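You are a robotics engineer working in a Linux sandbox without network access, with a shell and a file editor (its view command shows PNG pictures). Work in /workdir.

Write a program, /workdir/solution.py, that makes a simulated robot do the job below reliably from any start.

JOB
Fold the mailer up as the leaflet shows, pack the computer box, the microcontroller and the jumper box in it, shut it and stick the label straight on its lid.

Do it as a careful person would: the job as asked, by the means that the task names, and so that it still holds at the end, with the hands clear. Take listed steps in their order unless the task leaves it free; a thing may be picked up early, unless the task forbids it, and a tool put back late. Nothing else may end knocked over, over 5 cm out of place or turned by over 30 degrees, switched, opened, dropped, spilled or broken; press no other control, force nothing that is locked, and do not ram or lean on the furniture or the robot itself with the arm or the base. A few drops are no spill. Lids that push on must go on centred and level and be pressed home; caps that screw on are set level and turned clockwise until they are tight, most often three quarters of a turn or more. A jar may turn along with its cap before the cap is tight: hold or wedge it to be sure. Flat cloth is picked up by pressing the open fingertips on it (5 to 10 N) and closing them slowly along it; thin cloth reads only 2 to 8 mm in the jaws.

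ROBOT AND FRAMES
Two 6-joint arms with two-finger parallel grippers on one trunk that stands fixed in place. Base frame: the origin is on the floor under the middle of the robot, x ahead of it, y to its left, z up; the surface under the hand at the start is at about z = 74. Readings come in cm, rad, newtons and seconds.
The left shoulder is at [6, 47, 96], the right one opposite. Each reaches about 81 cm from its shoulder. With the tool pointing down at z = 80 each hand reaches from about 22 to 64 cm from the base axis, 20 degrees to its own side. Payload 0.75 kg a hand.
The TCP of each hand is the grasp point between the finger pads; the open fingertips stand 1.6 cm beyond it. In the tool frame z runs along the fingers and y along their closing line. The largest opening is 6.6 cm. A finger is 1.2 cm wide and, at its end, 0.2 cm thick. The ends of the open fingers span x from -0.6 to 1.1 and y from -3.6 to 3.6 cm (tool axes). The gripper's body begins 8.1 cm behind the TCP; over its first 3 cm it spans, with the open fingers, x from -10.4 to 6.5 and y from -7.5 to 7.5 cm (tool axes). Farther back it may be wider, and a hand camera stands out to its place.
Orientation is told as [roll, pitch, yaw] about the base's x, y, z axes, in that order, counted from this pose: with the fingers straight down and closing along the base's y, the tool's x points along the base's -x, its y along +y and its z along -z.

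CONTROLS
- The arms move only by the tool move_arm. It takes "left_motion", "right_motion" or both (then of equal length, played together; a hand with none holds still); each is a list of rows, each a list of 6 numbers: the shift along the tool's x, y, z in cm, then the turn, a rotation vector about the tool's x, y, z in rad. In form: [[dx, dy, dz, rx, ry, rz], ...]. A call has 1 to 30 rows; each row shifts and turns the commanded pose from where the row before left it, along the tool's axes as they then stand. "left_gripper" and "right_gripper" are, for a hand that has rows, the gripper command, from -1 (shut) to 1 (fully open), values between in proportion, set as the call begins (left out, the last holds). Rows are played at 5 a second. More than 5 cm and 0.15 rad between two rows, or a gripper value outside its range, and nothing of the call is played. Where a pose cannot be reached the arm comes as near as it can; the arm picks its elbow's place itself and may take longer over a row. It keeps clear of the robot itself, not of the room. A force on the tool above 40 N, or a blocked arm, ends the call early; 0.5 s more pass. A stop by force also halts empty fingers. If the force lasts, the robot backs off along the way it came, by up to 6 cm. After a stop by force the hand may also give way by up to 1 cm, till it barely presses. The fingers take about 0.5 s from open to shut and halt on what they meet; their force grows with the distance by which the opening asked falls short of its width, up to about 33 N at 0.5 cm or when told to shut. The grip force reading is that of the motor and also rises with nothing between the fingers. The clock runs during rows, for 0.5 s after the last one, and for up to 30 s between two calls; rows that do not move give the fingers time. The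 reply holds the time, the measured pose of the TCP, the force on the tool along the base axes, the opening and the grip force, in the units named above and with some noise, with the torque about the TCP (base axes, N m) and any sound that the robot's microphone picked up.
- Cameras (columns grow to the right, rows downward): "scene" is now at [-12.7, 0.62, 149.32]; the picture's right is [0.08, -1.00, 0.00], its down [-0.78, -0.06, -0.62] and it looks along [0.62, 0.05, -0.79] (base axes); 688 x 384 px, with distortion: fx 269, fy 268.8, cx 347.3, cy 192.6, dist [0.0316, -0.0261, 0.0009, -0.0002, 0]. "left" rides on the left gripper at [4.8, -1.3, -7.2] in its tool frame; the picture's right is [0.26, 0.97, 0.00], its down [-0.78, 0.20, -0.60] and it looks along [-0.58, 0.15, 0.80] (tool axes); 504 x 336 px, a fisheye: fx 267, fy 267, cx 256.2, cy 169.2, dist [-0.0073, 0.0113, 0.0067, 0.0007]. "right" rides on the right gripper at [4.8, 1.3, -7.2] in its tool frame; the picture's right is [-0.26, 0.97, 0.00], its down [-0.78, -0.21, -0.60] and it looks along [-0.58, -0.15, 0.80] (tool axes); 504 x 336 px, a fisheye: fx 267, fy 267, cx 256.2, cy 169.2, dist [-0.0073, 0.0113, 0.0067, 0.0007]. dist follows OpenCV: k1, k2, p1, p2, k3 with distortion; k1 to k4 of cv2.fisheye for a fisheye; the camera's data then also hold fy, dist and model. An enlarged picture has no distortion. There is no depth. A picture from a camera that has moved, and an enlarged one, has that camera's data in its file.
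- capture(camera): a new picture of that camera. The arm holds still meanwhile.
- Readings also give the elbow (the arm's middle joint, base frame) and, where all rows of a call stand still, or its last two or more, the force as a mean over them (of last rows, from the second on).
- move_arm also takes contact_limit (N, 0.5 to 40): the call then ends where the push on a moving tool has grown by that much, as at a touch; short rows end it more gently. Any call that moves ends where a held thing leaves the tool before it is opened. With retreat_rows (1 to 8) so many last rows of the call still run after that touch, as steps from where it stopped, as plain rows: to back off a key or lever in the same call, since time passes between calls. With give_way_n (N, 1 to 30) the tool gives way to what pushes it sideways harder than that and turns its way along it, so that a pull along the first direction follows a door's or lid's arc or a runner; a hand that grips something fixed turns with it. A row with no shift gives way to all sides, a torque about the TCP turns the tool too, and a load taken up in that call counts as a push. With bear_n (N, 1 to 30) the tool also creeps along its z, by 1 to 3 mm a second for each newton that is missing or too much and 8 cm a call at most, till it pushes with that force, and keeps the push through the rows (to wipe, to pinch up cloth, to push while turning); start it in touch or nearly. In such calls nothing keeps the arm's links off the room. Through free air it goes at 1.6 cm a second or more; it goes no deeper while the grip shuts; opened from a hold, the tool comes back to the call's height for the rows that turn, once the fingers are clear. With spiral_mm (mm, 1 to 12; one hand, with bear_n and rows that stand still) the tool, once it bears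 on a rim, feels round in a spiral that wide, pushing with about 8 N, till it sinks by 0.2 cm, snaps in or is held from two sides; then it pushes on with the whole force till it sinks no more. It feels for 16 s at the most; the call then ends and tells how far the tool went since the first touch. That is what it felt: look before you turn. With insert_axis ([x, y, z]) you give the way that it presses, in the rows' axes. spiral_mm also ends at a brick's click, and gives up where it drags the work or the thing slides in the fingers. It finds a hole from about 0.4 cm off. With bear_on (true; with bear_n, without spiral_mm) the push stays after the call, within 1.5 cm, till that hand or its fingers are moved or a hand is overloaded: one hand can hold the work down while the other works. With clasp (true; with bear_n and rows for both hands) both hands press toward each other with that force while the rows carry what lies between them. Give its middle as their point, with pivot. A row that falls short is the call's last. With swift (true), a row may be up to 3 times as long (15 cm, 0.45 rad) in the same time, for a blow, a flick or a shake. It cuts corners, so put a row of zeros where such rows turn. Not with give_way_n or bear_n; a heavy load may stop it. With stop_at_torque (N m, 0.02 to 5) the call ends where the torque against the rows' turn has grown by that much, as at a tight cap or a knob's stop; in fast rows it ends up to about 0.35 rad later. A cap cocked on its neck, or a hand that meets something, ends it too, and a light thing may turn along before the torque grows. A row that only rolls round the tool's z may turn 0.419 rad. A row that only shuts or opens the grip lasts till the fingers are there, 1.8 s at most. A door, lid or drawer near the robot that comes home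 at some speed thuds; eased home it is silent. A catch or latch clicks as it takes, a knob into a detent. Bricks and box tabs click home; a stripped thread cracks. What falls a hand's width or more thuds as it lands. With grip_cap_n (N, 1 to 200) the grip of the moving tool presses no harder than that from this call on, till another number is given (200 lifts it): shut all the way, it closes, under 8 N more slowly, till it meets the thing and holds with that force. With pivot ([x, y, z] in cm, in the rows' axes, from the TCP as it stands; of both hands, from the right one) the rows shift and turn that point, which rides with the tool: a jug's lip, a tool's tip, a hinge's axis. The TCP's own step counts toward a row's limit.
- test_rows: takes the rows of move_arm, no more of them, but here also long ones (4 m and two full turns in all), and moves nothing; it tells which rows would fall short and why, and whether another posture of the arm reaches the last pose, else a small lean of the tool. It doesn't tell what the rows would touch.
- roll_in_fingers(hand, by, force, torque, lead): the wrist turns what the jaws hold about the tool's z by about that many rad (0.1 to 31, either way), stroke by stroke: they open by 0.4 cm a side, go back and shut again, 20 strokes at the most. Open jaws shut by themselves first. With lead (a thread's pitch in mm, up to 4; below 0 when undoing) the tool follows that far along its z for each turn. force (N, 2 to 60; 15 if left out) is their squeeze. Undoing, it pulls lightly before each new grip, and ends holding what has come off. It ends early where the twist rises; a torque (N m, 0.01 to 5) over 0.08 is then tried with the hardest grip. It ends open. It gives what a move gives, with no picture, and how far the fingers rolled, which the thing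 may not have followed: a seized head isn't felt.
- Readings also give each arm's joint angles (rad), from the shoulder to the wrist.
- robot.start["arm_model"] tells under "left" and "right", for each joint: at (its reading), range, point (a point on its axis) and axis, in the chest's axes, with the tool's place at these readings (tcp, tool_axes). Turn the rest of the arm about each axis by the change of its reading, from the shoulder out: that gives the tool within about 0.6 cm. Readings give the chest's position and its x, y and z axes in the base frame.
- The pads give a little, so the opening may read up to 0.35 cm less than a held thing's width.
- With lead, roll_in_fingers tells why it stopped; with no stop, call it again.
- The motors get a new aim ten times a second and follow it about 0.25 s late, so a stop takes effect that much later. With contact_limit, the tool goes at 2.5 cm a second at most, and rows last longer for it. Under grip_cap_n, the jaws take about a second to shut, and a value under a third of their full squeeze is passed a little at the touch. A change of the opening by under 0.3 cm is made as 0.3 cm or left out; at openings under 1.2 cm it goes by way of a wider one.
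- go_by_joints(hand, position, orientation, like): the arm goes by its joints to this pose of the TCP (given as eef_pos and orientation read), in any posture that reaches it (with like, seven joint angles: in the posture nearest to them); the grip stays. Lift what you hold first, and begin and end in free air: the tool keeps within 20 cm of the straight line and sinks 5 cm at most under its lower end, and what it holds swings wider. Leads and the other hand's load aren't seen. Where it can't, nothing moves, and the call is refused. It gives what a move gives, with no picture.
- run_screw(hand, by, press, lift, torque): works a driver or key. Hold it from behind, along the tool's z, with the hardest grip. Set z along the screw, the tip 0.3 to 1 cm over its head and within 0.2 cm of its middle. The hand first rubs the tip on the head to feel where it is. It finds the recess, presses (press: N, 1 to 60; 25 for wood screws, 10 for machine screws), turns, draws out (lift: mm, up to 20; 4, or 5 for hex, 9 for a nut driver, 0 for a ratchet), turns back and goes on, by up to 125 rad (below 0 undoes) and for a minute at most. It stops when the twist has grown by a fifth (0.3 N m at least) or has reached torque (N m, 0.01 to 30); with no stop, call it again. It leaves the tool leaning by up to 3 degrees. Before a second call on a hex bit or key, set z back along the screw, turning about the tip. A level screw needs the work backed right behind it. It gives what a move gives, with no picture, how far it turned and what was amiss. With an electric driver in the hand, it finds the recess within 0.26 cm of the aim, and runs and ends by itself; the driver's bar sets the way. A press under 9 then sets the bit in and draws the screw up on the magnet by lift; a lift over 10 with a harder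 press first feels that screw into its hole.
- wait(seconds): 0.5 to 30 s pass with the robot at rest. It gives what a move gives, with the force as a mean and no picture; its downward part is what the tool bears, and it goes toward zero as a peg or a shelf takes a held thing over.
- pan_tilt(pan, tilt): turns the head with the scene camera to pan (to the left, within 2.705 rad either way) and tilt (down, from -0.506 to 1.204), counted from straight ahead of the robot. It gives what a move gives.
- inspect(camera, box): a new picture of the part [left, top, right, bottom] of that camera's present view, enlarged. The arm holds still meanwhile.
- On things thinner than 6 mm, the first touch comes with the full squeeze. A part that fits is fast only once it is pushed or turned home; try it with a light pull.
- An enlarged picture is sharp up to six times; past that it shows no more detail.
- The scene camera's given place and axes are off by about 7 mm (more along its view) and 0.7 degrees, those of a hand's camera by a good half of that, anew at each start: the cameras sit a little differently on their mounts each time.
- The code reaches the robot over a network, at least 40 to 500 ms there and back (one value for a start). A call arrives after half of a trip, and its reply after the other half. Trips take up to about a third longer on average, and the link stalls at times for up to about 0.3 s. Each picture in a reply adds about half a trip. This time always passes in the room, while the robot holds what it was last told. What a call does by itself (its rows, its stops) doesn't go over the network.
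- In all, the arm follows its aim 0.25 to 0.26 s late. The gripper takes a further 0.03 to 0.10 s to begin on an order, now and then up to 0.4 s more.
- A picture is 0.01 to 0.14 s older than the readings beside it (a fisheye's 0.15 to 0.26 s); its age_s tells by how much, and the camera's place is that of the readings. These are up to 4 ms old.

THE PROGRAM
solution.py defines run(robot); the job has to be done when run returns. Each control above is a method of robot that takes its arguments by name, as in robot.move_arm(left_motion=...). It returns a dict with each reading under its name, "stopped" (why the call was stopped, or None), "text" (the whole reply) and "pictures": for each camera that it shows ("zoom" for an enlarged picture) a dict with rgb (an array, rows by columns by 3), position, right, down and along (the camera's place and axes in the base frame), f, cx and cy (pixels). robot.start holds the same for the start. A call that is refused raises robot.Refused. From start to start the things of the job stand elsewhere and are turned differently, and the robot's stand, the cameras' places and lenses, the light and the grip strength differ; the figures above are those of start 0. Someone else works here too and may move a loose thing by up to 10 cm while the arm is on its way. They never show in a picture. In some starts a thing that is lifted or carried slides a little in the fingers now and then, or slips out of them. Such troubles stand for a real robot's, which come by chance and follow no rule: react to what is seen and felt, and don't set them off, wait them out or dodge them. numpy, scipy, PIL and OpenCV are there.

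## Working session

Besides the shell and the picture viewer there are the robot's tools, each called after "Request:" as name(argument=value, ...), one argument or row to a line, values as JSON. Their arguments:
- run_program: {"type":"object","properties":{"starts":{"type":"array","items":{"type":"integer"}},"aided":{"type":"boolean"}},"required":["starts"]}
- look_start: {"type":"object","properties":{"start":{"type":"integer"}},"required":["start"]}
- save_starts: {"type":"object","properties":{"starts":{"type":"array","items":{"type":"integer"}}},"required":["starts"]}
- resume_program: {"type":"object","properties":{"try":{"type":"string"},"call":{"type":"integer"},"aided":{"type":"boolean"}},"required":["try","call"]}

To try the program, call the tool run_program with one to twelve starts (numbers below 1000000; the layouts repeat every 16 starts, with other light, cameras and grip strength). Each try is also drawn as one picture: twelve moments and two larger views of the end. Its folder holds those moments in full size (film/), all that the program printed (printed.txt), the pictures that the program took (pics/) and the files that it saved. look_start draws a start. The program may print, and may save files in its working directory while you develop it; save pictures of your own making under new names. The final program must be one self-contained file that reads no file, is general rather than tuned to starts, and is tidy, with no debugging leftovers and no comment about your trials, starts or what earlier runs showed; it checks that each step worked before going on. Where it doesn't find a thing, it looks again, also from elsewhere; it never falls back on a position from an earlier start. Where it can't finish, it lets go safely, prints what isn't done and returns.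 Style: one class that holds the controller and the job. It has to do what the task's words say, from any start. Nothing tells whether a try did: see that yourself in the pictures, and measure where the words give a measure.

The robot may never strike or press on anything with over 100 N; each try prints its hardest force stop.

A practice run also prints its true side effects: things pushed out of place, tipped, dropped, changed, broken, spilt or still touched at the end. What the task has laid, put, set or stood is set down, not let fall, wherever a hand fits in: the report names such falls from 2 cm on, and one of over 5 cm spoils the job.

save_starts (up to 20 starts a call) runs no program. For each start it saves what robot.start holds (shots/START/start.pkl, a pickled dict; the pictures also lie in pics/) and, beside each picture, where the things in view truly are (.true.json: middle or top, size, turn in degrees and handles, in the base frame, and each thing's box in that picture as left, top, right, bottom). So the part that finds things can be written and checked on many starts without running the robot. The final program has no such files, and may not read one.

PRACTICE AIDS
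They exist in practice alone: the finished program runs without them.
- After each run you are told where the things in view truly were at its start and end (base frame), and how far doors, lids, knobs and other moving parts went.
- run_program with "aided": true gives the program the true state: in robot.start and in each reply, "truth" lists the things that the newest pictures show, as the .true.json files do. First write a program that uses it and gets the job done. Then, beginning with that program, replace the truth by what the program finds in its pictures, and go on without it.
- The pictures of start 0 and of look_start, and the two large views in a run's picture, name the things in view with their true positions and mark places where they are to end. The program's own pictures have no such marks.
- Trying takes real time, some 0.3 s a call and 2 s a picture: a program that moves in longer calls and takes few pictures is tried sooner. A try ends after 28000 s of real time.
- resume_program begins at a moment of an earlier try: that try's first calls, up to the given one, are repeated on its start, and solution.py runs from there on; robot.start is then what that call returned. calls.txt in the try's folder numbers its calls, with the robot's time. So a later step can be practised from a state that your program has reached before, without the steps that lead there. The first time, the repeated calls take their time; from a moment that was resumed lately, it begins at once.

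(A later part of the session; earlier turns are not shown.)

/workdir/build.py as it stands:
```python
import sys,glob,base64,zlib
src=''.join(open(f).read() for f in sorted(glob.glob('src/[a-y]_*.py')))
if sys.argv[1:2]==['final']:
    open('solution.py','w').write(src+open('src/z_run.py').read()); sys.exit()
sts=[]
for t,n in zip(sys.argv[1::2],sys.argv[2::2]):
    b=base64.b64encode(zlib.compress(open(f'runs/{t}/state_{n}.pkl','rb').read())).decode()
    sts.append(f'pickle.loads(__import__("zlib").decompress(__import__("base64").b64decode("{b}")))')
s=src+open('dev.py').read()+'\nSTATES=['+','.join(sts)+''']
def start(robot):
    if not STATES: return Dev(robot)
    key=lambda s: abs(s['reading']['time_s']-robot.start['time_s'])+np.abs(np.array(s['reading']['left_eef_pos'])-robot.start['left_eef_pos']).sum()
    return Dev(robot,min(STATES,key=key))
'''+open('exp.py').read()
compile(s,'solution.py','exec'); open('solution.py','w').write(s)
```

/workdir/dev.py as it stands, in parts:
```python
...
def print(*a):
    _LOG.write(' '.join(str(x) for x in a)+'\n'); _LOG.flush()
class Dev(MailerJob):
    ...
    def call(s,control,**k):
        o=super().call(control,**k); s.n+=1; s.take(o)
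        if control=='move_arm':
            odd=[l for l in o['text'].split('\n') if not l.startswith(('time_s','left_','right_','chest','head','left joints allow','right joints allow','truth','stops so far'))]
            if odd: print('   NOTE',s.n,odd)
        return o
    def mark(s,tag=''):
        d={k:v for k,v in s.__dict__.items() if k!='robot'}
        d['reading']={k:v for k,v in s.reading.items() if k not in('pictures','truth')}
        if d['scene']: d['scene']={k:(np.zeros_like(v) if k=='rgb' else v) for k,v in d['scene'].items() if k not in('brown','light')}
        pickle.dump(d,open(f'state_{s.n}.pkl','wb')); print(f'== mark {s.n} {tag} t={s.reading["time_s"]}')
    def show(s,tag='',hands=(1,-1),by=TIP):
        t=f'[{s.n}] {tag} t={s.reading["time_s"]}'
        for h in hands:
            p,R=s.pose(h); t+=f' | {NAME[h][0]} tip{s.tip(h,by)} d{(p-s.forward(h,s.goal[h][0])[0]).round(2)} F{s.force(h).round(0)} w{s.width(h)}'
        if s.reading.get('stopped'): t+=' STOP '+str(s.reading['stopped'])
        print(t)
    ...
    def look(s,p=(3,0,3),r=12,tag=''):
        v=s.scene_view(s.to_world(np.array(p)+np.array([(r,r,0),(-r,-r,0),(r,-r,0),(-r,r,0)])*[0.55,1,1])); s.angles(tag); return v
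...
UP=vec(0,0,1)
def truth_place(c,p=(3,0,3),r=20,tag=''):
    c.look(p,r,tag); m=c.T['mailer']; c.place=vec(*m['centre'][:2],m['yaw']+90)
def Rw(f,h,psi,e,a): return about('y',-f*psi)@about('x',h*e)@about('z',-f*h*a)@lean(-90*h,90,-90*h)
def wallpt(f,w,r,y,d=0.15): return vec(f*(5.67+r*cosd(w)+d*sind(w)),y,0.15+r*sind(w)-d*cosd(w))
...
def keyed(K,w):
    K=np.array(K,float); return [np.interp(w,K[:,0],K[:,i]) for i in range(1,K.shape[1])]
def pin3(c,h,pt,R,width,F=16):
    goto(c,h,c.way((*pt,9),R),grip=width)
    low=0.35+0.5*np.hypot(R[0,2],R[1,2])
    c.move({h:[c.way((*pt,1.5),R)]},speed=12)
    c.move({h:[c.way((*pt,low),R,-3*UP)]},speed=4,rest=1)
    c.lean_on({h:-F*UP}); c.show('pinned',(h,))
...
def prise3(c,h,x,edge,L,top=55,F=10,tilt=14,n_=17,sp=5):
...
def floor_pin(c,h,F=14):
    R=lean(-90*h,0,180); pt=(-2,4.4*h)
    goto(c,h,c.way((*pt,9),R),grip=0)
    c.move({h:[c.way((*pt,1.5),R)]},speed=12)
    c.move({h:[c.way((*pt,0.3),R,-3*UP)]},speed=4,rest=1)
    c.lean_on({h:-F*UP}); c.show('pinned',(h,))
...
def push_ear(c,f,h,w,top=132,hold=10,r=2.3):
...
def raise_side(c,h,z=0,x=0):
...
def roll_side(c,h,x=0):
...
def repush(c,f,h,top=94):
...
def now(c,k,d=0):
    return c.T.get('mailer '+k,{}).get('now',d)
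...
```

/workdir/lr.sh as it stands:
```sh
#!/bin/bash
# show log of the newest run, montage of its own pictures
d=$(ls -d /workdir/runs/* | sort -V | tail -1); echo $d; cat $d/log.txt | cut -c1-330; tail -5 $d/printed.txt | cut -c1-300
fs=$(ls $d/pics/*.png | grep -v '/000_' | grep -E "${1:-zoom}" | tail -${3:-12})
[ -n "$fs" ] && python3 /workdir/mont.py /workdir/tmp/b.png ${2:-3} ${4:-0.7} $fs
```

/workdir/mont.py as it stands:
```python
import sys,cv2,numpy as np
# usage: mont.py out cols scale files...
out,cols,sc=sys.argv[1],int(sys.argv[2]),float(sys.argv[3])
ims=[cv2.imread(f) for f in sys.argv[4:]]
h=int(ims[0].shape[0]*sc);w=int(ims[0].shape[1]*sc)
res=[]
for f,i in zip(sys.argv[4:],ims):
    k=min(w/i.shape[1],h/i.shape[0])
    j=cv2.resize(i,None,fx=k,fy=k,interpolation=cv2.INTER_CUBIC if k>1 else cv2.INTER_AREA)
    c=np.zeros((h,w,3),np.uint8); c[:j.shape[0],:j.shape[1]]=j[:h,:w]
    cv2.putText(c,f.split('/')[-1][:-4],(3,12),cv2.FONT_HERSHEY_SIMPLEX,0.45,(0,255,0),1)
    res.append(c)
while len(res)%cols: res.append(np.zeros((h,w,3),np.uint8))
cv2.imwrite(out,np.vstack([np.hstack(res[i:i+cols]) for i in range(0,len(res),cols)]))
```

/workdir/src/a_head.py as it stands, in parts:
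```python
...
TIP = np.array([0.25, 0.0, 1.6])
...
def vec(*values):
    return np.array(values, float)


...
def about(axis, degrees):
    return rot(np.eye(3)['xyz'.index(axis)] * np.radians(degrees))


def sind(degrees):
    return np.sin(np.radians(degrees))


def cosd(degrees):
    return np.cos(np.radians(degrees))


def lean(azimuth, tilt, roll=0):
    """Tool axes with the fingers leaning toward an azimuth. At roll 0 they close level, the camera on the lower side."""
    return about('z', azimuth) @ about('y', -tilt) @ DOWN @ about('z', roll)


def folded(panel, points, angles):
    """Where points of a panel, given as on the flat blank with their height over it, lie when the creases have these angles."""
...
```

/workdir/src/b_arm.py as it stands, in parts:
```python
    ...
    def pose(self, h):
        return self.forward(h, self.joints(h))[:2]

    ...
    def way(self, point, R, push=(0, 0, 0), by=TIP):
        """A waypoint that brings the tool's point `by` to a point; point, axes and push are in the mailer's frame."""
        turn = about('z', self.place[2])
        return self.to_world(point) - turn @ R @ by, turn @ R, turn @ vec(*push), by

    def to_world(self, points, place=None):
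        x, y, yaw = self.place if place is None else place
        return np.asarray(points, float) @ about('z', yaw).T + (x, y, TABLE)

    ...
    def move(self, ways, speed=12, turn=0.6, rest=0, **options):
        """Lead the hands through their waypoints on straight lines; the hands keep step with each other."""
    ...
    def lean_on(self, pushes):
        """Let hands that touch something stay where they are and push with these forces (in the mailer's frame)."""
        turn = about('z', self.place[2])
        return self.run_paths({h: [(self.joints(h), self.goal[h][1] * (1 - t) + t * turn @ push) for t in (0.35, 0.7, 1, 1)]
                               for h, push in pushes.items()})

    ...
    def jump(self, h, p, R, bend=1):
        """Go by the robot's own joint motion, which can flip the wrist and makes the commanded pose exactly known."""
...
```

View /workdir/tmp/a.png

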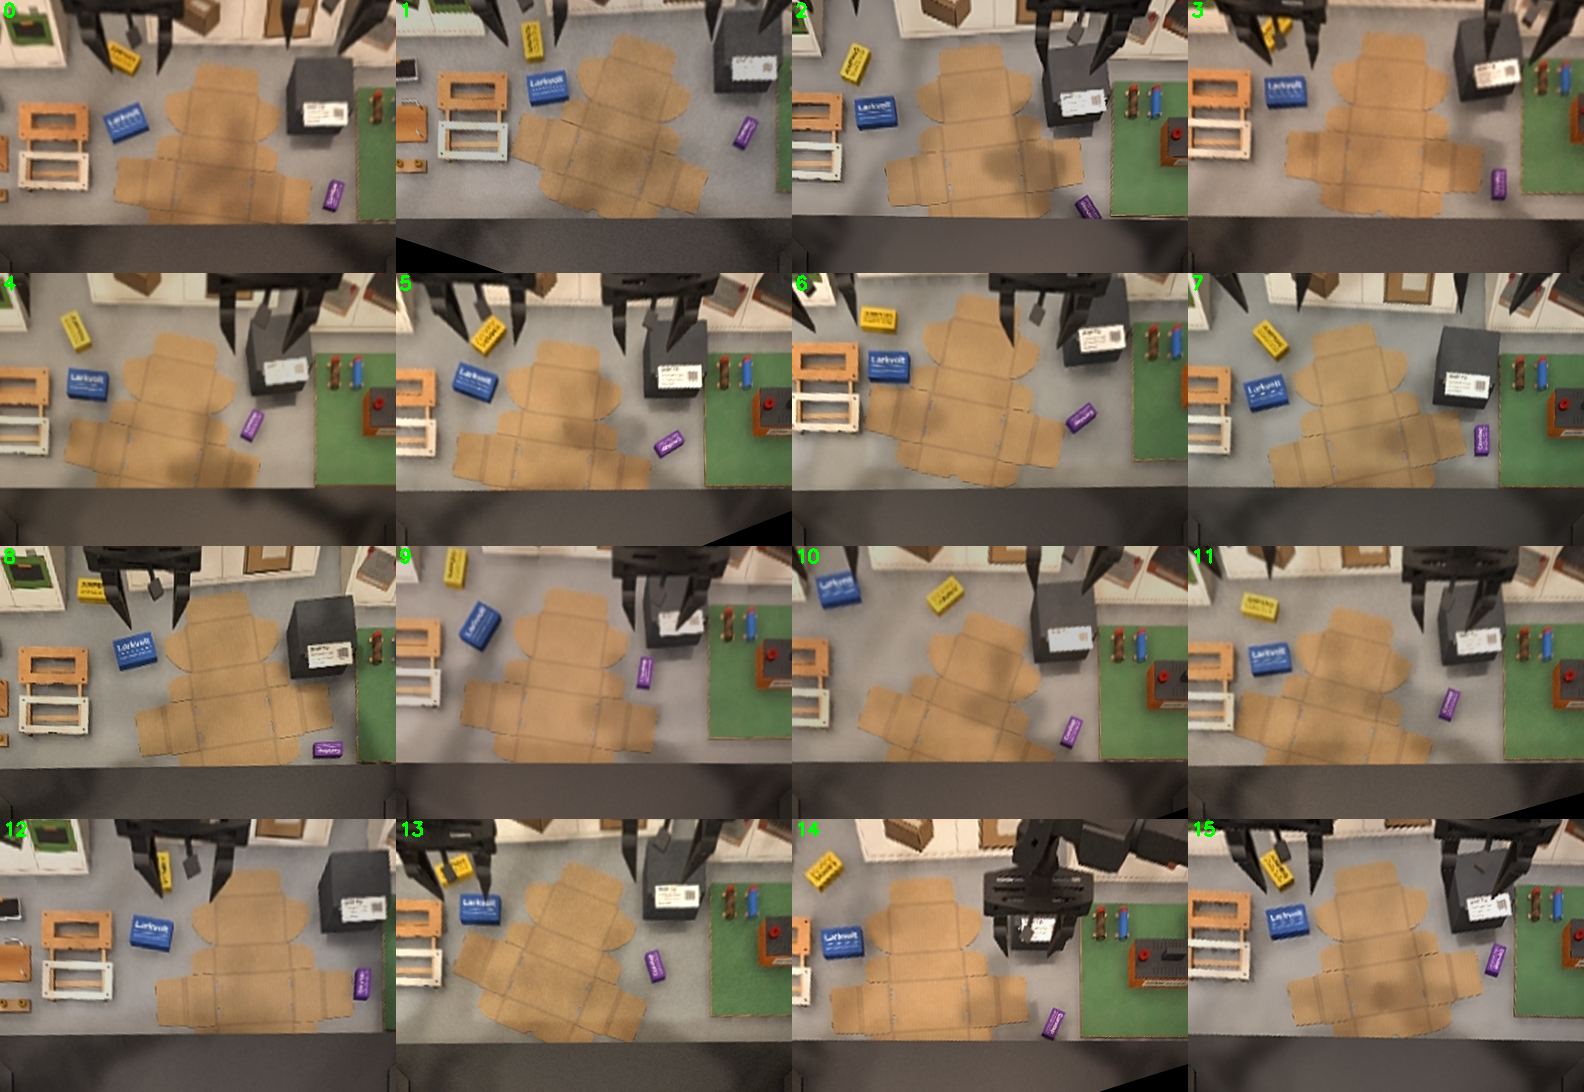

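```bash
cd /workdir
cat >> dev.py <<'EOF'
def wall4(c,f,h,z,top=148,hold=15):
    K={1:[(0,48,0),(30,42,10),(55,30,20),(75,10,28),(88,-8,30),(112,-25,30),(150,-30,30)],-1:[(0,48,-15),(30,48,5),(55,34,28),(75,14,42),(88,-4,45),(100,-8,45),(124,-24,42),(150,-32,40)]}[f]
    R=Rw(f,h,0,*keyed(K,0)); B=lambda wd: vec(0.35,h*wd/2,1.5)
    def A(w,Ft=0,Fr=0,y=9.9):
        e,a=keyed(K,w)
        return c.way(folded(('ear',f,h),(f*10.3,y*h,0.15),{('wall',f):w,('ear',f,h):e})+z*UP,Rw(f,h,w,e,a),Ft*vec(-f*sind(w),0,cosd(w))-Fr*vec(f*cosd(w),0,sind(w)),B(0))
    W=lambda y,zz,wd=4.4: c.way((f*10.1,y*h,z+zz),R,by=B(wd))
    L=lambda t: (c.show(t,(h,),B(0)),c.look((0,0,4),22))
    if f>0:
        c.move({h:c.way((8,17*h,14),lean(-90*h,8,-90*h))}); c.jump(h,*W(17,13)[:2],bend=-1)
    c.move({h:[W(15.2,3.5)]},speed=12,grip={h:4.4})
    c.move({h:[W(14.6,0.75),W(12,0.75),W(9.9,0.8)]},speed=5)
    c.move({h:[W(9.7,1.0,2.2)]},speed=4,grip={h:2.2})
    c.move({h:[A(0)]},speed=2,rest=2,grip={h:0},grip_cap_n=25)
    c.move({h:[A(*k) for k in ((10,1,0),(20,2,0),(30,2.3,0),(42,2.6,0),(55,3,0),(65,3.3,1),(75,3.6,2),(82,3.9,3),(88,4.1,4),(100,4.7,7),(110,5.3,10))]},speed=4,rest=1); L('110')
    p,Q=c.pose(-h); c.lean_on({-h:0*UP}); c.move({-h:[(p+1.5*UP,Q,vec(0,0,0),TIP),(p+5*UP+c.to_world((0,-13*h,0))-c.to_world((0,0,0)),Q,vec(0,0,0),TIP)]},speed=15); L('unpinned')
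    c.move({h:[A(*k) for k in ((124,6.5,8.5),(135,8.5,8),(top,11,7))]},speed=4,rest=1); L('top')
    c.call('wait',seconds=hold); L('held')
    c.move({h:[A(*k) for k in ((135,4.5,6),(124,3,6),(112,2.2,6),(100,1.2,5),(88,0.3,2),(86,0,0))]},speed=8)
    c.move({h:[A(86)]},grip={h:3},rest=1,grip_cap_n=200)
    p,R,_,_=A(86); c.move({h:[(p-7*R[:,2],R,vec(0,0,0),TIP)]},speed=10); truth_place(c,tag='done')
def poke_back(c,h,top=99):
    R=lean(-90*h,55,-90*h); A=lambda w,y=10.5,d=0.75: c.way(wallpt(1,w,11.3,y*h,d),R)
    c.move({h:[A(62,16,1.5),A(62,10.5,1.5)]},speed=14,grip={h:0})
    c.move({h:[A(75),A(88),A(top)]},speed=6,rest=2); c.show('poke',(h,)); c.look((3,0,8),22)
    c.move({h:[A(85),A(72),A(72,17)]},speed=12); c.look((3,0,8),22)
EOF
cat > exp.py <<'EOF'
def run(robot):
    c=start(robot); h=1; z=c.x['z']
    wall4(c,1,h,z); c.mark('back')
    c.jump(h,*c.way((-6,19*h,13),lean(-90*h,30,-90*h))[:2])
    c.move({-h:c.way((0,-17*h,13),lean(77*h,30,180))})
    pin3(c,-h,(2.6,-4.5*h),lean(0,14,180),5); truth_place(c); c.mark('pinned')
    wall4(c,-1,h,z); c.mark('front')
    c.move({h:c.way((-6,19*h,8),lean(-90*h,52,-90*h))})
    c.move({-h:c.way((0,-17*h,13),lean(0,14,180))}); floor_pin(c,-h); truth_place(c)
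    push_ear(c,-1,h,now(c,'front wall',82)); c.move({h:c.way((3,19*h,5),lean(-90*h,52,-90*h))}); push_ear(c,1,h,now(c,'back wall',80)); truth_place(c); c.mark('ears')
    z=prise3(c,h,0,21.95,6.5,top=80,F=10,tilt=8,n_=22); c.look((0,10,4),16)
    raise_side(c,h,0)
    c.move({h:c.way((0,17*h,13),lean(-90*h,10,-90*h))})
    repush(c,-1,h); poke_back(c,h); truth_place(c); c.mark('repushed')
    A=roll_side(c,h); L=lambda: c.look((0,8*h,4),14)
    c.move({h:[A(90,180,3,0,-25,1,0)]},grip={h:3},rest=3); L()
EOF
python3 build.py 041_start3 60
```

```text
(no output)
```

Request:
resume_program(
  try="041_start3",
  call=60,
  aided=true,
)

```text
start 3: the program ran to its end; ended at 293 s after 112 calls; force stops 0; side effects: parcel is still touched; parcel left inner is still touched; picture: runs/051_start3/film.png
truly, at the start (base frame, cm): mailer middle [34.5, -0.3, 74.1], turned -94.0 degrees; computer box middle [49.2, 21.6, 74.8], turned -86.0 degrees; mailer inside top [34.9, -0.3, 74.3], turned -94.0 degrees; microcontroller middle [29.3, -25.9, 74.8], turned 1.0 degrees; jumper box middle [62.8, 24.2, 74.8], turned -38.0 degrees; label middle [47.9, -23.3, 81.6], turned -80.0 degrees; mailer left wall top middle [35.7, 15.2, 74.1], turned to 0.0 degrees (shut 90.0, open 0.0); mailer left outer wall middle [35.4, 11.7, 74.1], turned to -0.0 degrees (shut 90.0, open 0.0); mailer left inner wall middle [35.9, 18.6, 74.1], turned to 0.0 degrees (shut 90.0, open 0.0); mailer left back ear middle [44.0, 10.0, 74.1], turned to 0.0 degrees (shut 90.0, open 0.0); mailer left front ear middle [26.7, 11.4, 74.1], turned to -0.0 degrees (shut 90.0, open 0.0); mailer right inner wall middle [33.1, -19.1, 74.1], turned to 0.0 degrees (shut 90.0,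 open 0.0); mailer right wall top middle [33.4, -15.7, 74.1], turned to 0.0 degrees (shut 90.0, open 0.0); mailer right outer wall middle [33.6, -12.2, 74.1], turned to -0.0 degrees (shut 90.0, open 0.0); mailer left lid wing middle [52.7, 8.4, 74.1], turned to 0.0 degrees (shut 90.0, open 0.0); mailer back wall middle [43.3, -0.9, 74.1], turned to -0.0 degrees (shut 90.0, open 0.0)
truly, at the end (base frame, cm): mailer middle [33.4, 0.5, 74.1], turned -97.0 degrees; computer box middle [49.2, 21.6, 74.8], turned -86.0 degrees; mailer inside top [33.8, 0.5, 74.3], turned -97.0 degrees; microcontroller middle [29.3, -25.9, 74.8], turned 1.0 degrees; jumper box middle [62.8, 24.2, 74.8], turned -38.0 degrees; label middle [47.9, -23.3, 81.6], turned -80.0 degrees; mailer left wall top middle [34.5, 9.3, 80.8], turned to 24.7 degrees (shut 90.0, open 0.0); mailer left inner wall middle [34.2, 7.2, 78.7], turned to 117.2 degrees (shut 90.0, open 0.0); mailer left outer wall middle [34.5, 9.4, 77.3], turned to 89.0 degrees (shut 90.0, open 0.0); mailer left front ear middle [31.0, 9.4, 77.4], turned to 89.4 degrees (shut 90.0, open 0.0); mailer left back ear middle [38.2, 8.6, 77.6], turned to 89.2 degrees (shut 90.0, open 0.0); mailer front wall middle [27.5, 1.2, 77.3], turned to 85.0 degrees (shut 90.0, open 0.0); mailer right front ear middle [25.8, -9.6, 77.1], turned to -10.5 degrees (shut 90.0, open 0.0); mailer right outer wall middle [32.0, -11.4, 74.2], turned to 0.3 degrees (shut 90.0, open 0.0); mailer back wall middle [39.7, -0.2, 77.3], turned to 78.5 degrees (shut 90.0, open 0.0); mailer left lid wing middle [42.3, 9.6, 85.8], turned to 5.3 degrees (shut 90.0, open 0.0)
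truly, parts that move: mailer left wall top turns from 90 (shut) to 0 (open) degrees: 0 at the start, 0 to 36.2 on the way, 24.7 at the end; mailer left outer wall turns from 90 (shut) to 0 (open) degrees: -0 at the start, -0 to 90.9 on the way, 89 at the end; mailer left inner wall turns from 90 (shut) to 0 (open) degrees: 0 at the start, 0 to 124.7 on the way, 117.2 at the end; mailer left back ear turns from 90 (shut) to 0 (open) degrees: 0 at the start, -27 to 125.5 on the way, 89.2 at the end; mailer left front ear turns from 90 (shut) to 0 (open) degrees: -0 at the start, -26.8 to 139.7 on the way, 89.4 at the end; mailer right inner wall turns from 90 (shut) to 0 (open) degrees: 0 at the start, -0.2 to 0.2 on the way, 0.1 at the end; mailer right wall top turns from 90 (shut) to 0 (open) degrees: 0 at the start, 0 to 0.4 on the way, 0.2 at the end; mailer right outer wall turns from 90 (shut) to 0 (open) degrees: -0 at the start, -0 to 0.8 on the way, 0.3 at the end
```

```bash
cd /workdir && ./lr.sh zoom 3 9 0.7
```

```text
/workdir/runs/051_start3
[67] 110 t=101.7 | l tip[ 4.91 10.16  4.29] d[ 0.3   0.36 -0.51] F[ 5. -0.  5.] w0.16
   [68]  mailer [34.1, 0.4, 74.1] -1.0 0 {'Lback ear': -22.7, 'Rback ear': -1.0, 'Rfront ear': 1.4}
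[70] unpinned t=105.0 | l tip[ 4.82 10.14  4.3 ] d[ 0.21  0.34 -0.5 ] F[5. 1. 5.] w0.16
   [71]  mailer [34.0, 0.4, 74.2] -1.0 0 {'back': 110.7, 'Rlid wing': -1.3}
[72] top t=107.2 | l tip[ 2.84 10.17  3.25] d[ 0.73  0.42 -0.06] F[ 5. -1.  8.] w0.24
   [73]  mailer [33.8, 0.5, 74.2] -2.0 0 {'Lback ear': -25.9, 'back': 142.6}
[74] held t=122.8 | l tip[ 2.49 10.11  3.14] d[ 0.38  0.37 -0.16] F[ 3. -0.  6.] w0.2
   [75]  mailer [33.2, 0.5, 74.2] -4.0 0 {'Lback ear': -27.0}
   [79] done mailer [32.9, 0.9, 74.1] -10.0 0 {'Lback ear': 3.4, 'Rback ear': -9.9}
== mark 79 back t=128.6
[86] pinned t=146.2 | r tip[ 2.52 -4.59  0.33] d[ 0.06 -0.04 -0.07] F[-3. -7. 25.] w5.0
   [87]  mailer [32.9, 1.0, 74.1] -10.0 0 {}
== mark 87 pinned t=146.2
[92] 110 t=157.2 | l tip[-4.17 10.19  4.55] d[ 0.3   0.28 -0.18] F[-2.  2. 14.] w0.16
   [93]  mailer [32.9, 1.0, 74.1] -9.0 0 {'Lfront ear': -13.4, 'front': 109.2}
[95] unpinned t=160.4 | l tip[-4.15 10.17  4.57] d[ 0.32  0.27 -0.17] F[-1.  2. 12.] w0.16
   [96]  mailer [32.9, 1.1, 74.2] -9.0 0 {}
[97] top t=162.7 | l tip[-2.02  9.98  3.41] d[0.16 0.26 0.06] F[-5.  6. 20.] w0.2
   [98]  mailer [33.7, 1.1, 74.2] -5.0 0 {'Lfront ear': -25.4, 'Rfront ear': -10.3}
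[99] held t=178.3 | l tip[-1.91  9.92  3.31] d[ 0.25  0.18 -0.04] F[-1.  2. 16.] w0.2
   [100]  mailer [33.8, 1.1, 74.2] -4.0 1 {'Louter': 1.4, 'Lfront ear': -26.7, 'Rfront ear': -23.6}
   [104] done mailer [33.2, 1.0, 74.1] -5.0 0 {'Lfront ear': 4.0, 'Rfront ear': -10.6}
== mark 104 front t=183.9
[111] pinned t=200.5 | r tip[-2.19 -4.65  0.2 ] d[ 0.03 -0.02 -0.  ] F[ 1.  0. 25.] w0.0
   [112]  mailer [33.2, 1.0, 74.1] -5.0 0 {'back': 82.6}
[114] ear t=205.1 | l tip[-3.    6.38  2.74] d[-0.25 -0.03  0.04] F[-1.  3.  2.] w0.0
   [115]  mailer [33.2, 1.0, 74.1] -5.0 0 {'Lfront ear': 139.3, 'front': 75.1}
   [118]  mailer [33.2, 1.0, 74.1] -5.0 0 {'Lfront ear': 82.9}
[121] ear t=223.4 | l tip[2.83 6.54 2.83] d[-0.03  0.11 -0.01] F[-5.  4.  3.] w0.0
   [122]  mailer [33.2, 1.0, 74.1] -5.0 0 {'Lback ear': 123.7, 'back': 76.6}
   [125]  mailer [33.2, 1.0, 74.1] -5.0 0 {'Lback ear': 74.0}
   [126]  mailer [33.2, 1.0, 74.1] -5.0 0 {}
== mark 126 ears t=235.8
   edge [-0.1  22.05  0.11] [-3.3 10.9  5.4] top [-0.29 17.    5.82] [-2.7  5.2  2.9]
   [132]  mailer [33.2, 1.0, 74.1] -5.0 0 {'Lwall top': 3.8, 'Louter': 0.4, 'Linner': 25.7}
[134] under t=251.7 | l tip[-0.16 17.39  0.81] d[-0.15  0.    0.06] F[-2.  2.  2.] w6.6
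   [135]  mailer [33.2, 1.0, 74.1] -5.0 0 {}
[136] 45 t=254.3 | l tip[-0.14 13.98  6.53] d[-0.17 -0.19  0.03] F[-1.  2. -3.] w6.6
   [137]  mailer [33.2, 1.0, 74.1] -5.0 0 {'Lwall top': 8.6, 'Louter': 45.7, 'Linner': 31.0}
[138] 88 t=256.8 | l tip[-0.03  8.26  8.44] d[-0.06 -0.09  0.02] F[-4.  6.  0.] w6.6
   [139]  mailer [33.2, 1.0, 74.1] -5.0 0 {'Lwall top': 9.5, 'Louter': 87.0, 'Linner': 33.8, 'Lback ear': 88.5, 'Lfront ear': 88.5, 'back': 74.5}
   [141]  mailer [33.2, 1.0, 74.1] -5.0 0 {'Lwall top': 5.9, 'Louter': 40.7, 'Linner': 26.9, 'Lback ear': 74.0}
== mark 141 raised t=259.5
[144] repush t=265.1 | l tip[-5.96  5.25  5.24] d[0.28 0.22 0.04] F[-4.  4.  1.] w0.0
   [145]  mailer [33.2, 1.0, 74.1] -5.0 0 {'Louter': 39.2, 'front': 92.4}
   [147]  mailer [33.2, 1.0, 74.1] -5.0 0 {'Lfront ear': 83.0, 'front': 87.7}
[149] poke t=272.8 | l tip[ 5.25 10.97 11.57] d[0.62 0.43 0.14] F[ 6. -2. -3.] w0.0
   [150]  mailer [33.2, 1.0, 74.1] -5.0 0 {'Llid wing': 18.3, 'back': 89.6, 'lid': 6.4}
   [152]  mailer [33.2, 1.0, 74.1] -5.0 0 {'Llid wing': 5.4, 'back': 86.0}
   [153]  mailer [33.2, 1.0, 74.1] -5.0 0 {}
== mark 153 repushed t=274.9
[155] 62 t=280.6 | l tip[-0.03  8.38  6.41] d[-0.1   0.33 -0.11] F[-3.  5.  4.] w5.4
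   [156]  mailer [33.2, 1.0, 74.1] -5.0 0 {'Lwall top': 13.0, 'Louter': 90.4, 'Linner': 42.2, 'Lback ear': 90.1, 'Lfront ear': 90.0, 'back': 77.5, 'front': 85.4}
[157] 90 t=282.1 | l tip[0.07 7.35 5.91] d[-0.04 -0.02  0.12] F[-1.  3. -0.] w4.6
   [158]  mailer [33.2, 1.0, 74.1] -5.0 0 {'Lwall top': 24.9, 'Linner': 61.7, 'Lback ear': 91.0, 'Lfront ear': 91.6}
   NOTE 159 ['stopped in row 3 (left hand): the held thing left the tool; the commanded pose is now the measured one']
[160] 110 t=284.3 | l tip[0.33 7.38 5.54] d[0.21 0.03 0.39] F[-1.  5.  1.] w3.92
   [161]  mailer [33.3, 0.9, 74.1] -5.0 0 {'Lwall top': 22.7, 'Linner': 81.5, 'Lfront ear': 90.0}
[162] 130 t=286.1 | l tip[0.51 7.42 5.24] d[ 0.37 -0.05  0.76] F[-3.  7.  6.] w3.16
   [163]  mailer [33.3, 0.8, 74.1] -6.0 0 {'Lwall top': 21.0, 'Linner': 99.2, 'Lback ear': 92.8, 'Lfront ear': 98.2}
   NOTE 164 ['stopped in row 3 (left hand): the held thing left the tool; the commanded pose is now the measured one']
[165] 150 t=288.3 | l tip[0.61 7.59 4.93] d[ 0.44 -0.16  1.  ] F[-2.  9.  7.] w2.28
   [166]  mailer [33.4, 0.6, 74.1] -7.0 0 {'Linner': 120.0, 'Lback ear': 91.5, 'Lfront ear': 94.4}
[167] 168 t=289.9 | l tip[0.69 7.76 4.8 ] d[ 0.5  -0.37  1.23] F[-3.  9.  8.] w1.72
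   [168]  mailer [33.4, 0.5, 74.1] -7.0 0 {'Lwall top': 28.1, 'Linner': 124.7, 'Lback ear': 90.0, 'Lfront ear': 90.0}
== mark 168 168 t=289.9
[169] shut t=291.5 | l tip[0.77 7.83 4.81] d[ 0.55 -0.65  1.4 ] F[-0.  8.  5.] w1.4
   [170]  mailer [33.4, 0.5, 74.1] -7.0 0 {'Lwall top': 36.2}
== mark 170 squeezed t=291.5
   [172]  mailer [33.4, 0.5, 74.1] -7.0 0 {'Lwall top': 24.7, 'Louter': 89.0, 'Linner': 117.2, 'back': 78.5}
```

```bash
cd /workdir && ls runs/051_start3/pics/*zoom.png | tail -12; python3 mont.py tmp/b.png 2 1.15 $(ls runs/051_start3/pics/*zoom.png | tail -9 | head -6)
```

```text
runs/051_start3/pics/178_zoom.png
runs/051_start3/pics/181_zoom.png
runs/051_start3/pics/184_zoom.png
runs/051_start3/pics/185_zoom.png
runs/051_start3/pics/188_zoom.png
runs/051_start3/pics/190_zoom.png
runs/051_start3/pics/193_zoom.png
runs/051_start3/pics/195_zoom.png
runs/051_start3/pics/198_zoom.png
runs/051_start3/pics/201_zoom.png
runs/051_start3/pics/203_zoom.png
runs/051_start3/pics/205_zoom.png
```

View /workdir/tmp/b.png

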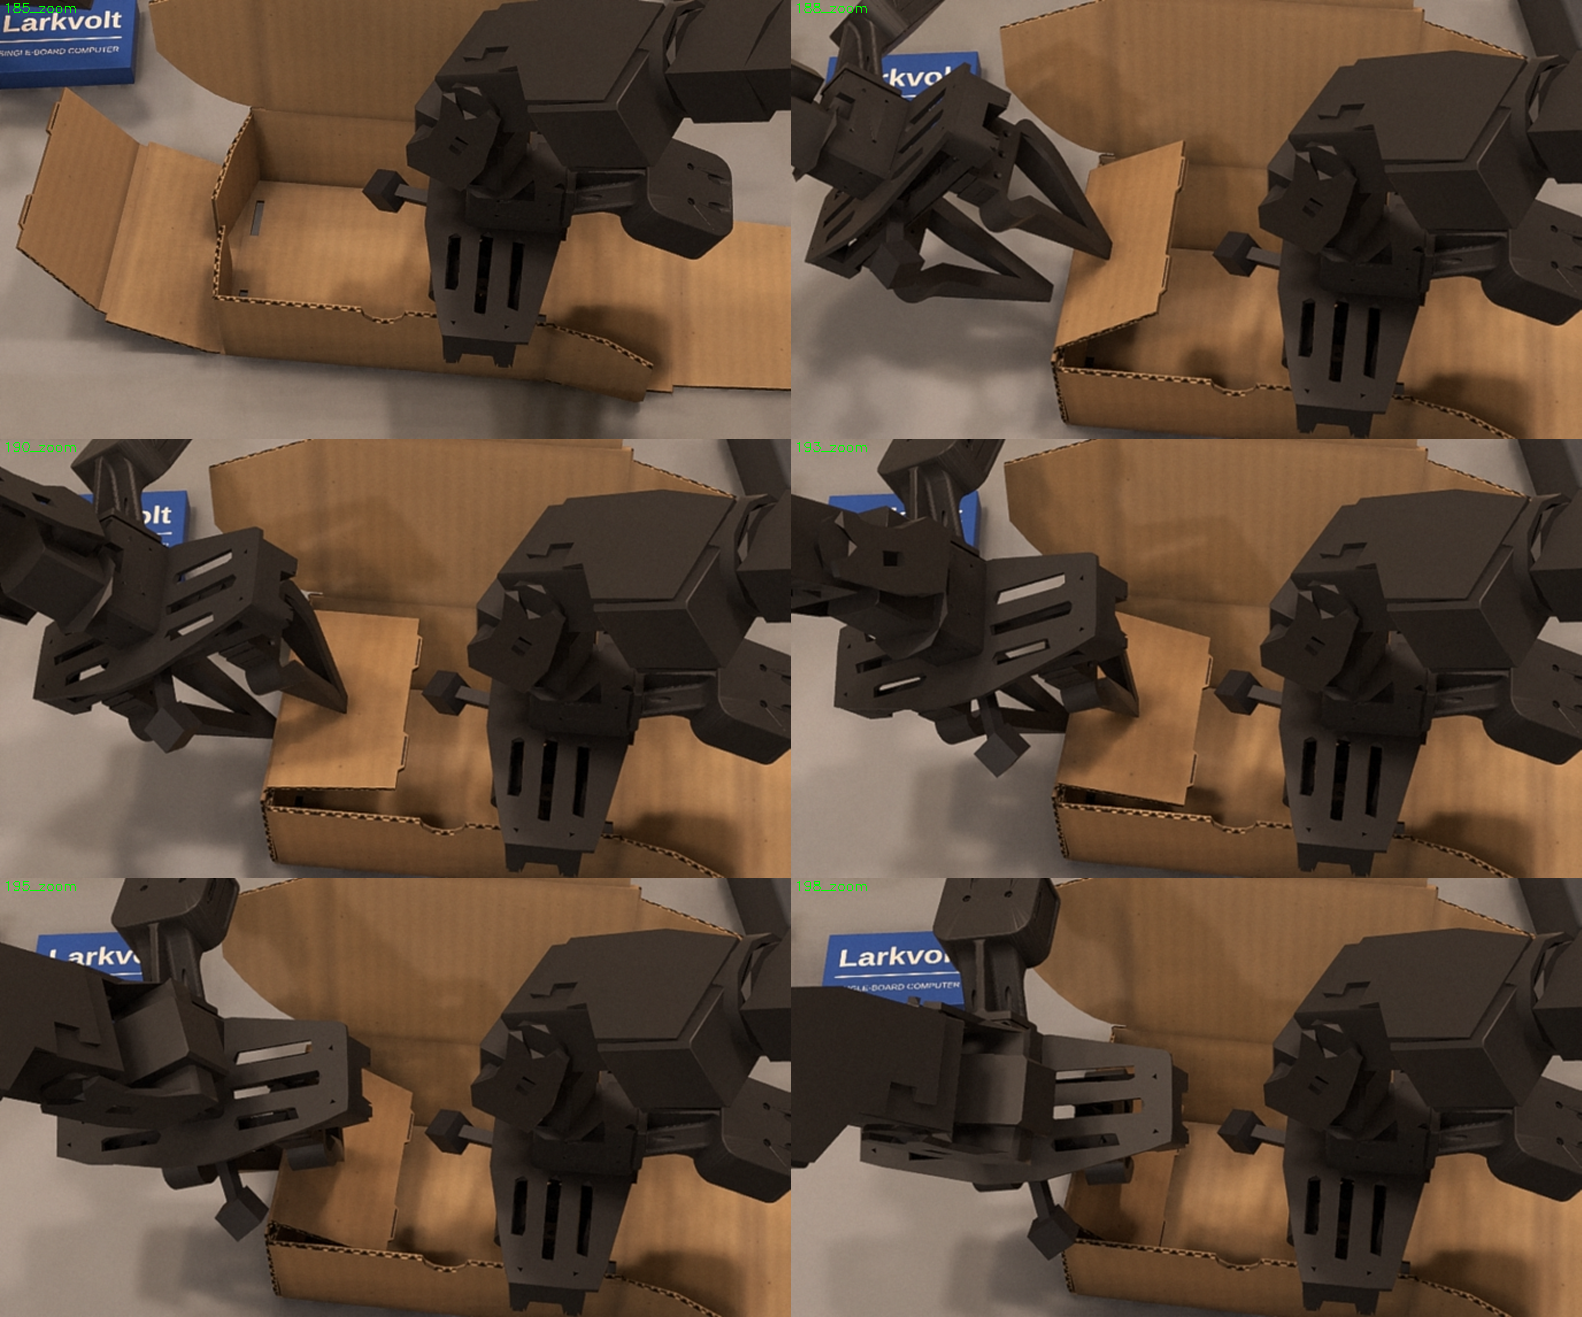

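```bash
cd /workdir && cat >> dev.py <<'EOF'
def push_ear2(c,f,h,w,top=146,hold=10,r=1.9,e0=0,F=4.5):
    R=lean(-90*h,50,-90*h); by=vec(-0.15 if f>0 else 0.9,0,1.6)
    def A(e,k=1,d=3.7,off=0.2):
        P=lambda o,e=e: folded(('ear',f,h),(f*(5.67+r),(8.5+d)*h,-o),{('wall',f):w,('ear',f,h):e})
        ef=e+np.interp(e,[90,140],[0,25])
        return c.way(P(off),R,k*np.interp(e,[0,60,125,146],[0,1.2,2,F])*(P(0,ef)-P(1,ef)),by)
    c.move({h:[A(e0,0,8,2.0),A(e0,0,3.7,1.8)] if e0==0 else [A(e0-20,0,8,1),A(e0-10,0,3.7,0.6)]},speed=12,grip={h:0})
    c.move({h:[A(e) for e in np.linspace(e0,top,11)]},speed=6,rest=1); c.show('ear',(h,),by); c.look((0,0,4),16)
    if hold: c.call('wait',seconds=hold); c.look((0,0,4),16)
    c.move({h:[A(e,0) for e in (120,95,70)]+[A(65,0,8,1)]},speed=10); c.look((0,0,4),16)
EOF
cat > exp.py <<'EOF'
def run(robot):
    c=start(robot); h=1
    print(lean(-90,50,-90))
    push_ear2(c,1,h,78,e0=70); push_ear2(c,-1,h,78,e0=75);truth_place(c); c.mark('ears')
    z=prise3(c,h,0,21.95,6.5,top=80,F=10,tilt=8,n_=22); c.look((0,10,4),16)
    raise_side(c,h,0)
    c.move({h:c.way((0,17*h,13),lean(-90*h,10,-90*h))})
    repush(c,-1,h); poke_back(c,h,104); truth_place(c); c.mark('repushed')
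    A=roll_side(c,h); L=lambda: c.look((0,8*h,4),14)
    c.move({h:[A(90,180,3,0,-25,1,0)]},grip={h:3},rest=3); L()
EOF
python3 build.py 051_start3 126
```

```text
(no output)
```

Request:
resume_program(
  try="051_start3",
  call=126,
  aided=true,
)

```text
start 3: the program ran to its end; ended at 328 s after 61 calls; force stops 0; side effects: parcel is still touched; parcel left side is still touched; parcel left inner is still touched; picture: runs/052_start3/film.png
truly, at the start (base frame, cm): mailer middle [34.5, -0.3, 74.1], turned -94.0 degrees; computer box middle [49.2, 21.6, 74.8], turned -86.0 degrees; mailer inside top [34.9, -0.3, 74.3], turned -94.0 degrees; microcontroller middle [29.3, -25.9, 74.8], turned 1.0 degrees; jumper box middle [62.8, 24.2, 74.8], turned -38.0 degrees; label middle [47.9, -23.3, 81.6], turned -80.0 degrees; mailer left wall top middle [35.7, 15.2, 74.1], turned to 0.0 degrees (shut 90.0, open 0.0); mailer left outer wall middle [35.4, 11.7, 74.1], turned to -0.0 degrees (shut 90.0, open 0.0); mailer left inner wall middle [35.9, 18.6, 74.1], turned to 0.0 degrees (shut 90.0, open 0.0); mailer left back ear middle [44.0, 10.0, 74.1], turned to 0.0 degrees (shut 90.0, open 0.0); mailer left front ear middle [26.7, 11.4, 74.1], turned to -0.0 degrees (shut 90.0, open 0.0); mailer right inner wall middle [33.1, -19.1, 74.1], turned to 0.0 degrees (shut 90.0, open 0.0); mailer right wall top middle [33.4, -15.7, 74.1], turned to 0.0 degrees (shut 90.0, open 0.0); mailer right outer wall middle [33.6, -12.2, 74.1], turned to -0.0 degrees (shut 90.0, open 0.0); mailer left lid wing middle [52.7, 8.4, 74.1], turned to 0.0 degrees (shut 90.0, open 0.0); mailer back wall middle [43.3, -0.9, 74.1], turned to -0.0 degrees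 (shut 90.0, open 0.0)
truly, at the end (base frame, cm): mailer middle [33.3, 0.7, 74.1], turned -96.0 degrees; computer box middle [49.2, 21.6, 74.8], turned -86.0 degrees; mailer inside top [33.7, 0.7, 74.3], turned -96.0 degrees; microcontroller middle [29.3, -25.9, 74.8], turned 1.0 degrees; jumper box middle [62.8, 24.2, 74.8], turned -38.0 degrees; label middle [47.9, -23.3, 81.6], turned -80.0 degrees; mailer left wall top middle [34.2, 9.7, 80.8], turned to 27.7 degrees (shut 90.0, open 0.0); mailer left inner wall middle [34.0, 7.6, 78.7], turned to 115.1 degrees (shut 90.0, open 0.0); mailer left outer wall middle [34.2, 9.7, 77.3], turned to 87.4 degrees (shut 90.0, open 0.0); mailer left front ear middle [30.9, 9.5, 77.3], turned to 89.7 degrees (shut 90.0, open 0.0); mailer left back ear middle [37.6, 8.9, 77.4], turned to 89.1 degrees (shut 90.0, open 0.0); mailer front wall middle [27.5, 1.3, 77.3], turned to 87.6 degrees (shut 90.0, open 0.0); mailer right front ear middle [26.0, -9.5, 77.1], turned to -10.5 degrees (shut 90.0, open 0.0); mailer right outer wall middle [32.1, -11.2, 74.2], turned to 0.3 degrees (shut 90.0, open 0.0); mailer left lid wing middle [40.6, 10.0, 86.0], turned to 11.9 degrees (shut 90.0, open 0.0); mailer back wall middle [39.2, 0.1, 77.3], turned to 84.4 degrees (shut 90.0, open 0.0)
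truly, parts that move: mailer left wall top turns from 90 (shut) to 0 (open) degrees: 0 at the start, 0 to 43.3 on the way, 27.7 at the end; mailer left outer wall turns from 90 (shut) to 0 (open) degrees: -0 at the start, -0 to 90.7 on the way, 87.4 at the end; mailer left inner wall turns from 90 (shut) to 0 (open) degrees: 0 at the start, 0 to 133.1 on the way, 115.1 at the end; mailer left back ear turns from 90 (shut) to 0 (open) degrees: 0 at the start, -27 to 144.1 on the way, 89.1 at the end; mailer left front ear turns from 90 (shut) to 0 (open) degrees: -0 at the start, -26.8 to 167.6 on the way, 89.7 at the end; mailer right inner wall turns from 90 (shut) to 0 (open) degrees: 0 at the start, -0.2 to 0.2 on the way, 0.1 at the end; mailer right wall top turns from 90 (shut) to 0 (open) degrees: 0 at the start, 0 to 0.4 on the way, 0.2 at the end; mailer right outer wall turns from 90 (shut) to 0 (open) degrees: -0 at the start, -0 to 0.8 on the way, 0.3 at the end
```

```bash
cd /workdir && ./lr.sh zoom 3 9 0.7
```

```text
/workdir/runs/052_start3
[[-1.    0.    0.  ]
 [-0.    0.64 -0.77]
 [-0.   -0.77 -0.64]]
[128] ear t=240.1 | l tip[4.34 5.85 2.49] d[ 0.58  0.16 -0.01] F[-5.  3.  3.] w0.0
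   [129]  mailer [33.2, 1.0, 74.1] -5.0 0 {'Lback ear': 142.4, 'back': 74.2}
   [131]  mailer [33.2, 1.0, 74.1] -5.0 0 {'Lback ear': 144.1}
   [133]  mailer [33.2, 1.0, 74.1] -5.0 0 {'Lback ear': 85.7}
[135] ear t=256.9 | l tip[-4.63  5.22  2.28] d[-0.88 -0.36 -0.22] F[ 2. -1.  2.] w0.0
   [136]  mailer [33.2, 1.0, 74.1] -5.0 0 {'Lfront ear': 164.9}
   [138]  mailer [33.2, 1.0, 74.1] -5.0 0 {'Lfront ear': 167.6}
   [140]  mailer [33.2, 1.0, 74.1] -5.0 0 {'Lfront ear': 100.2}
   [141]  mailer [33.2, 1.0, 74.1] -5.0 0 {}
== mark 141 ears t=269.4
   edge [-0.06 22.05  0.13] [-1.5 12.   5.8] top [-0.23 17.08  5.89] [-3.4  6.1  1.7]
   [147]  mailer [33.2, 1.0, 74.1] -5.0 0 {'Lwall top': 2.7, 'Linner': 26.5}
[149] under t=285.3 | l tip[-0.29 17.53  0.77] d[-0.26  0.16  0.02] F[-2.  2.  2.] w6.6
   [150]  mailer [33.2, 1.0, 74.1] -5.0 0 {}
[151] 45 t=287.9 | l tip[-0.11 14.16  6.49] d[-0.15 -0.01 -0.  ] F[-1.  2. -4.] w6.6
   [152]  mailer [33.2, 1.0, 74.1] -5.0 0 {'Lwall top': 7.8, 'Louter': 44.5, 'Linner': 32.6}
[153] 88 t=290.4 | l tip[-0.09  8.18  8.38] d[-0.13 -0.18 -0.05] F[-4.  6.  3.] w6.6
   [154]  mailer [33.2, 1.0, 74.1] -5.0 0 {'Louter': 87.7, 'Linner': 34.2, 'Lback ear': 88.8}
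   [156]  mailer [33.2, 1.0, 74.1] -5.0 0 {'Lwall top': 4.9, 'Louter': 41.1, 'Linner': 27.6}
== mark 156 raised t=293.1
[159] repush t=298.6 | l tip[-5.99  5.23  5.18] d[ 0.25  0.2  -0.02] F[-5.  5.  0.] w0.0
   [160]  mailer [33.2, 1.0, 74.1] -5.0 0 {'Louter': 39.4, 'Lback ear': 85.7, 'front': 92.4}
   [162]  mailer [33.2, 1.0, 74.1] -5.0 0 {'front': 87.7}
[164] poke t=306.6 | l tip[ 4.45 11.21 11.43] d[0.82 0.64 0.14] F[ 7. -1. -2.] w0.0
   [165]  mailer [33.2, 1.0, 74.1] -5.0 0 {'Lback ear': 86.8, 'Llid wing': 30.5, 'back': 91.4}
   [167]  mailer [33.2, 1.0, 74.1] -5.0 0 {'Llid wing': 12.0, 'back': 86.7}
   [168]  mailer [33.2, 1.0, 74.1] -5.0 0 {}
== mark 168 repushed t=308.7
[170] 62 t=314.4 | l tip[0.03 8.26 6.39] d[-0.05  0.21 -0.13] F[-3.  5.  2.] w5.36
   [171]  mailer [33.2, 1.0, 74.1] -5.0 0 {'Lwall top': 12.7, 'Louter': 90.6, 'Linner': 44.3, 'Lback ear': 93.2, 'back': 84.4}
[172] 90 t=315.9 | l tip[0.08 7.36 5.93] d[-0.04 -0.01  0.15] F[ 0.  2. -0.] w4.56
   [173]  mailer [33.2, 1.0, 74.1] -5.0 0 {'Lwall top': 25.2, 'Linner': 61.2}
[174] 110 t=317.1 | l tip[0.11 7.36 5.43] d[-0.01  0.03  0.28] F[-1.  4.  0.] w4.04
   [175]  mailer [33.2, 1.0, 74.1] -5.0 0 {'Lwall top': 26.4, 'Linner': 77.9}
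[176] 130 t=319.0 | l tip[0.36 7.46 4.61] d[ 0.23 -0.01  0.13] F[-1.  6.  7.] w3.24
   [177]  mailer [33.3, 0.9, 74.1] -6.0 0 {'Lwall top': 21.8, 'Linner': 108.1}
   NOTE 178 ['stopped in row 3 (left hand): the held thing left the tool; the commanded pose is now the measured one']
[179] 150 t=321.2 | l tip[0.49 7.81 4.25] d[0.36 0.07 0.32] F[-1.  5.  0.] w2.32
   [180]  mailer [33.4, 0.8, 74.2] -6.0 0 {'Lwall top': 20.8, 'Linner': 127.1, 'Lback ear': 90.2, 'Lfront ear': 93.7}
   NOTE 181 ['stopped in row 2 (left hand): the held thing left the tool; the commanded pose is now the measured one']
[182] 168 t=324.3 | l tip[0.58 7.83 4.27] d[ 0.4  -0.3   0.71] F[3. 2. 3.] w1.6
   [183]  mailer [33.4, 0.6, 74.1] -7.0 0 {'Lwall top': 27.1, 'Linner': 132.3, 'Lfront ear': 90.5}
== mark 183 168 t=324.3
[184] shut t=325.9 | l tip[0.36 8.14 4.12] d[ 0.19 -0.34  0.72] F[-2.  8.  0.] w1.12
   [185]  mailer [33.3, 0.7, 74.2] -6.0 0 {'Lwall top': 43.3, 'Linner': 127.7}
== mark 185 squeezed t=325.9
   [187]  mailer [33.3, 0.7, 74.1] -6.0 0 {'Lwall top': 27.7, 'Louter': 87.4, 'Linner': 115.1, 'Lback ear': 89.1}
```

```bash
cd /workdir && cat > exp.py <<'EOF'
def run(robot):
    c=start(robot); h=1
    def A(z,tilt=0,Fz=0,Fy=1.5,tw=-25,y=8.5):
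        R=lean(-90*h,tilt,-90*h)@about('y',tw)
        return c.way((0.2,y*h,z),R,(0,-h*Fy,-Fz),vec(0.35,0,1.5))
    def L(t): c.show(t,(h,)); c.look((0,8*h,4),14)
    c.move({h:[A(4.0)]},rest=2,grip={h:0},grip_cap_n=8); L('light')
    for z,F in ((3.7,8),(3.2,14),(2.4,18),(1.5,18)):
        c.move({h:[A(z,0,F)]},speed=2,rest=2); L(f'down {z}')
    c.move({h:[A(1.5,0,18)]},rest=5,grip={h:0},grip_cap_n=200); L('hard')
    c.move({h:[A(1.5,-10,18)]},rest=3); L('tilt')
    c.move({h:[A(1.5,0,3)]},rest=3); L('back')
    c.move({h:[A(1.5,0,0)]},rest=3,grip={h:2.5}); L('open')
EOF
python3 build.py 052_start3 185
```

```text
(no output)
```

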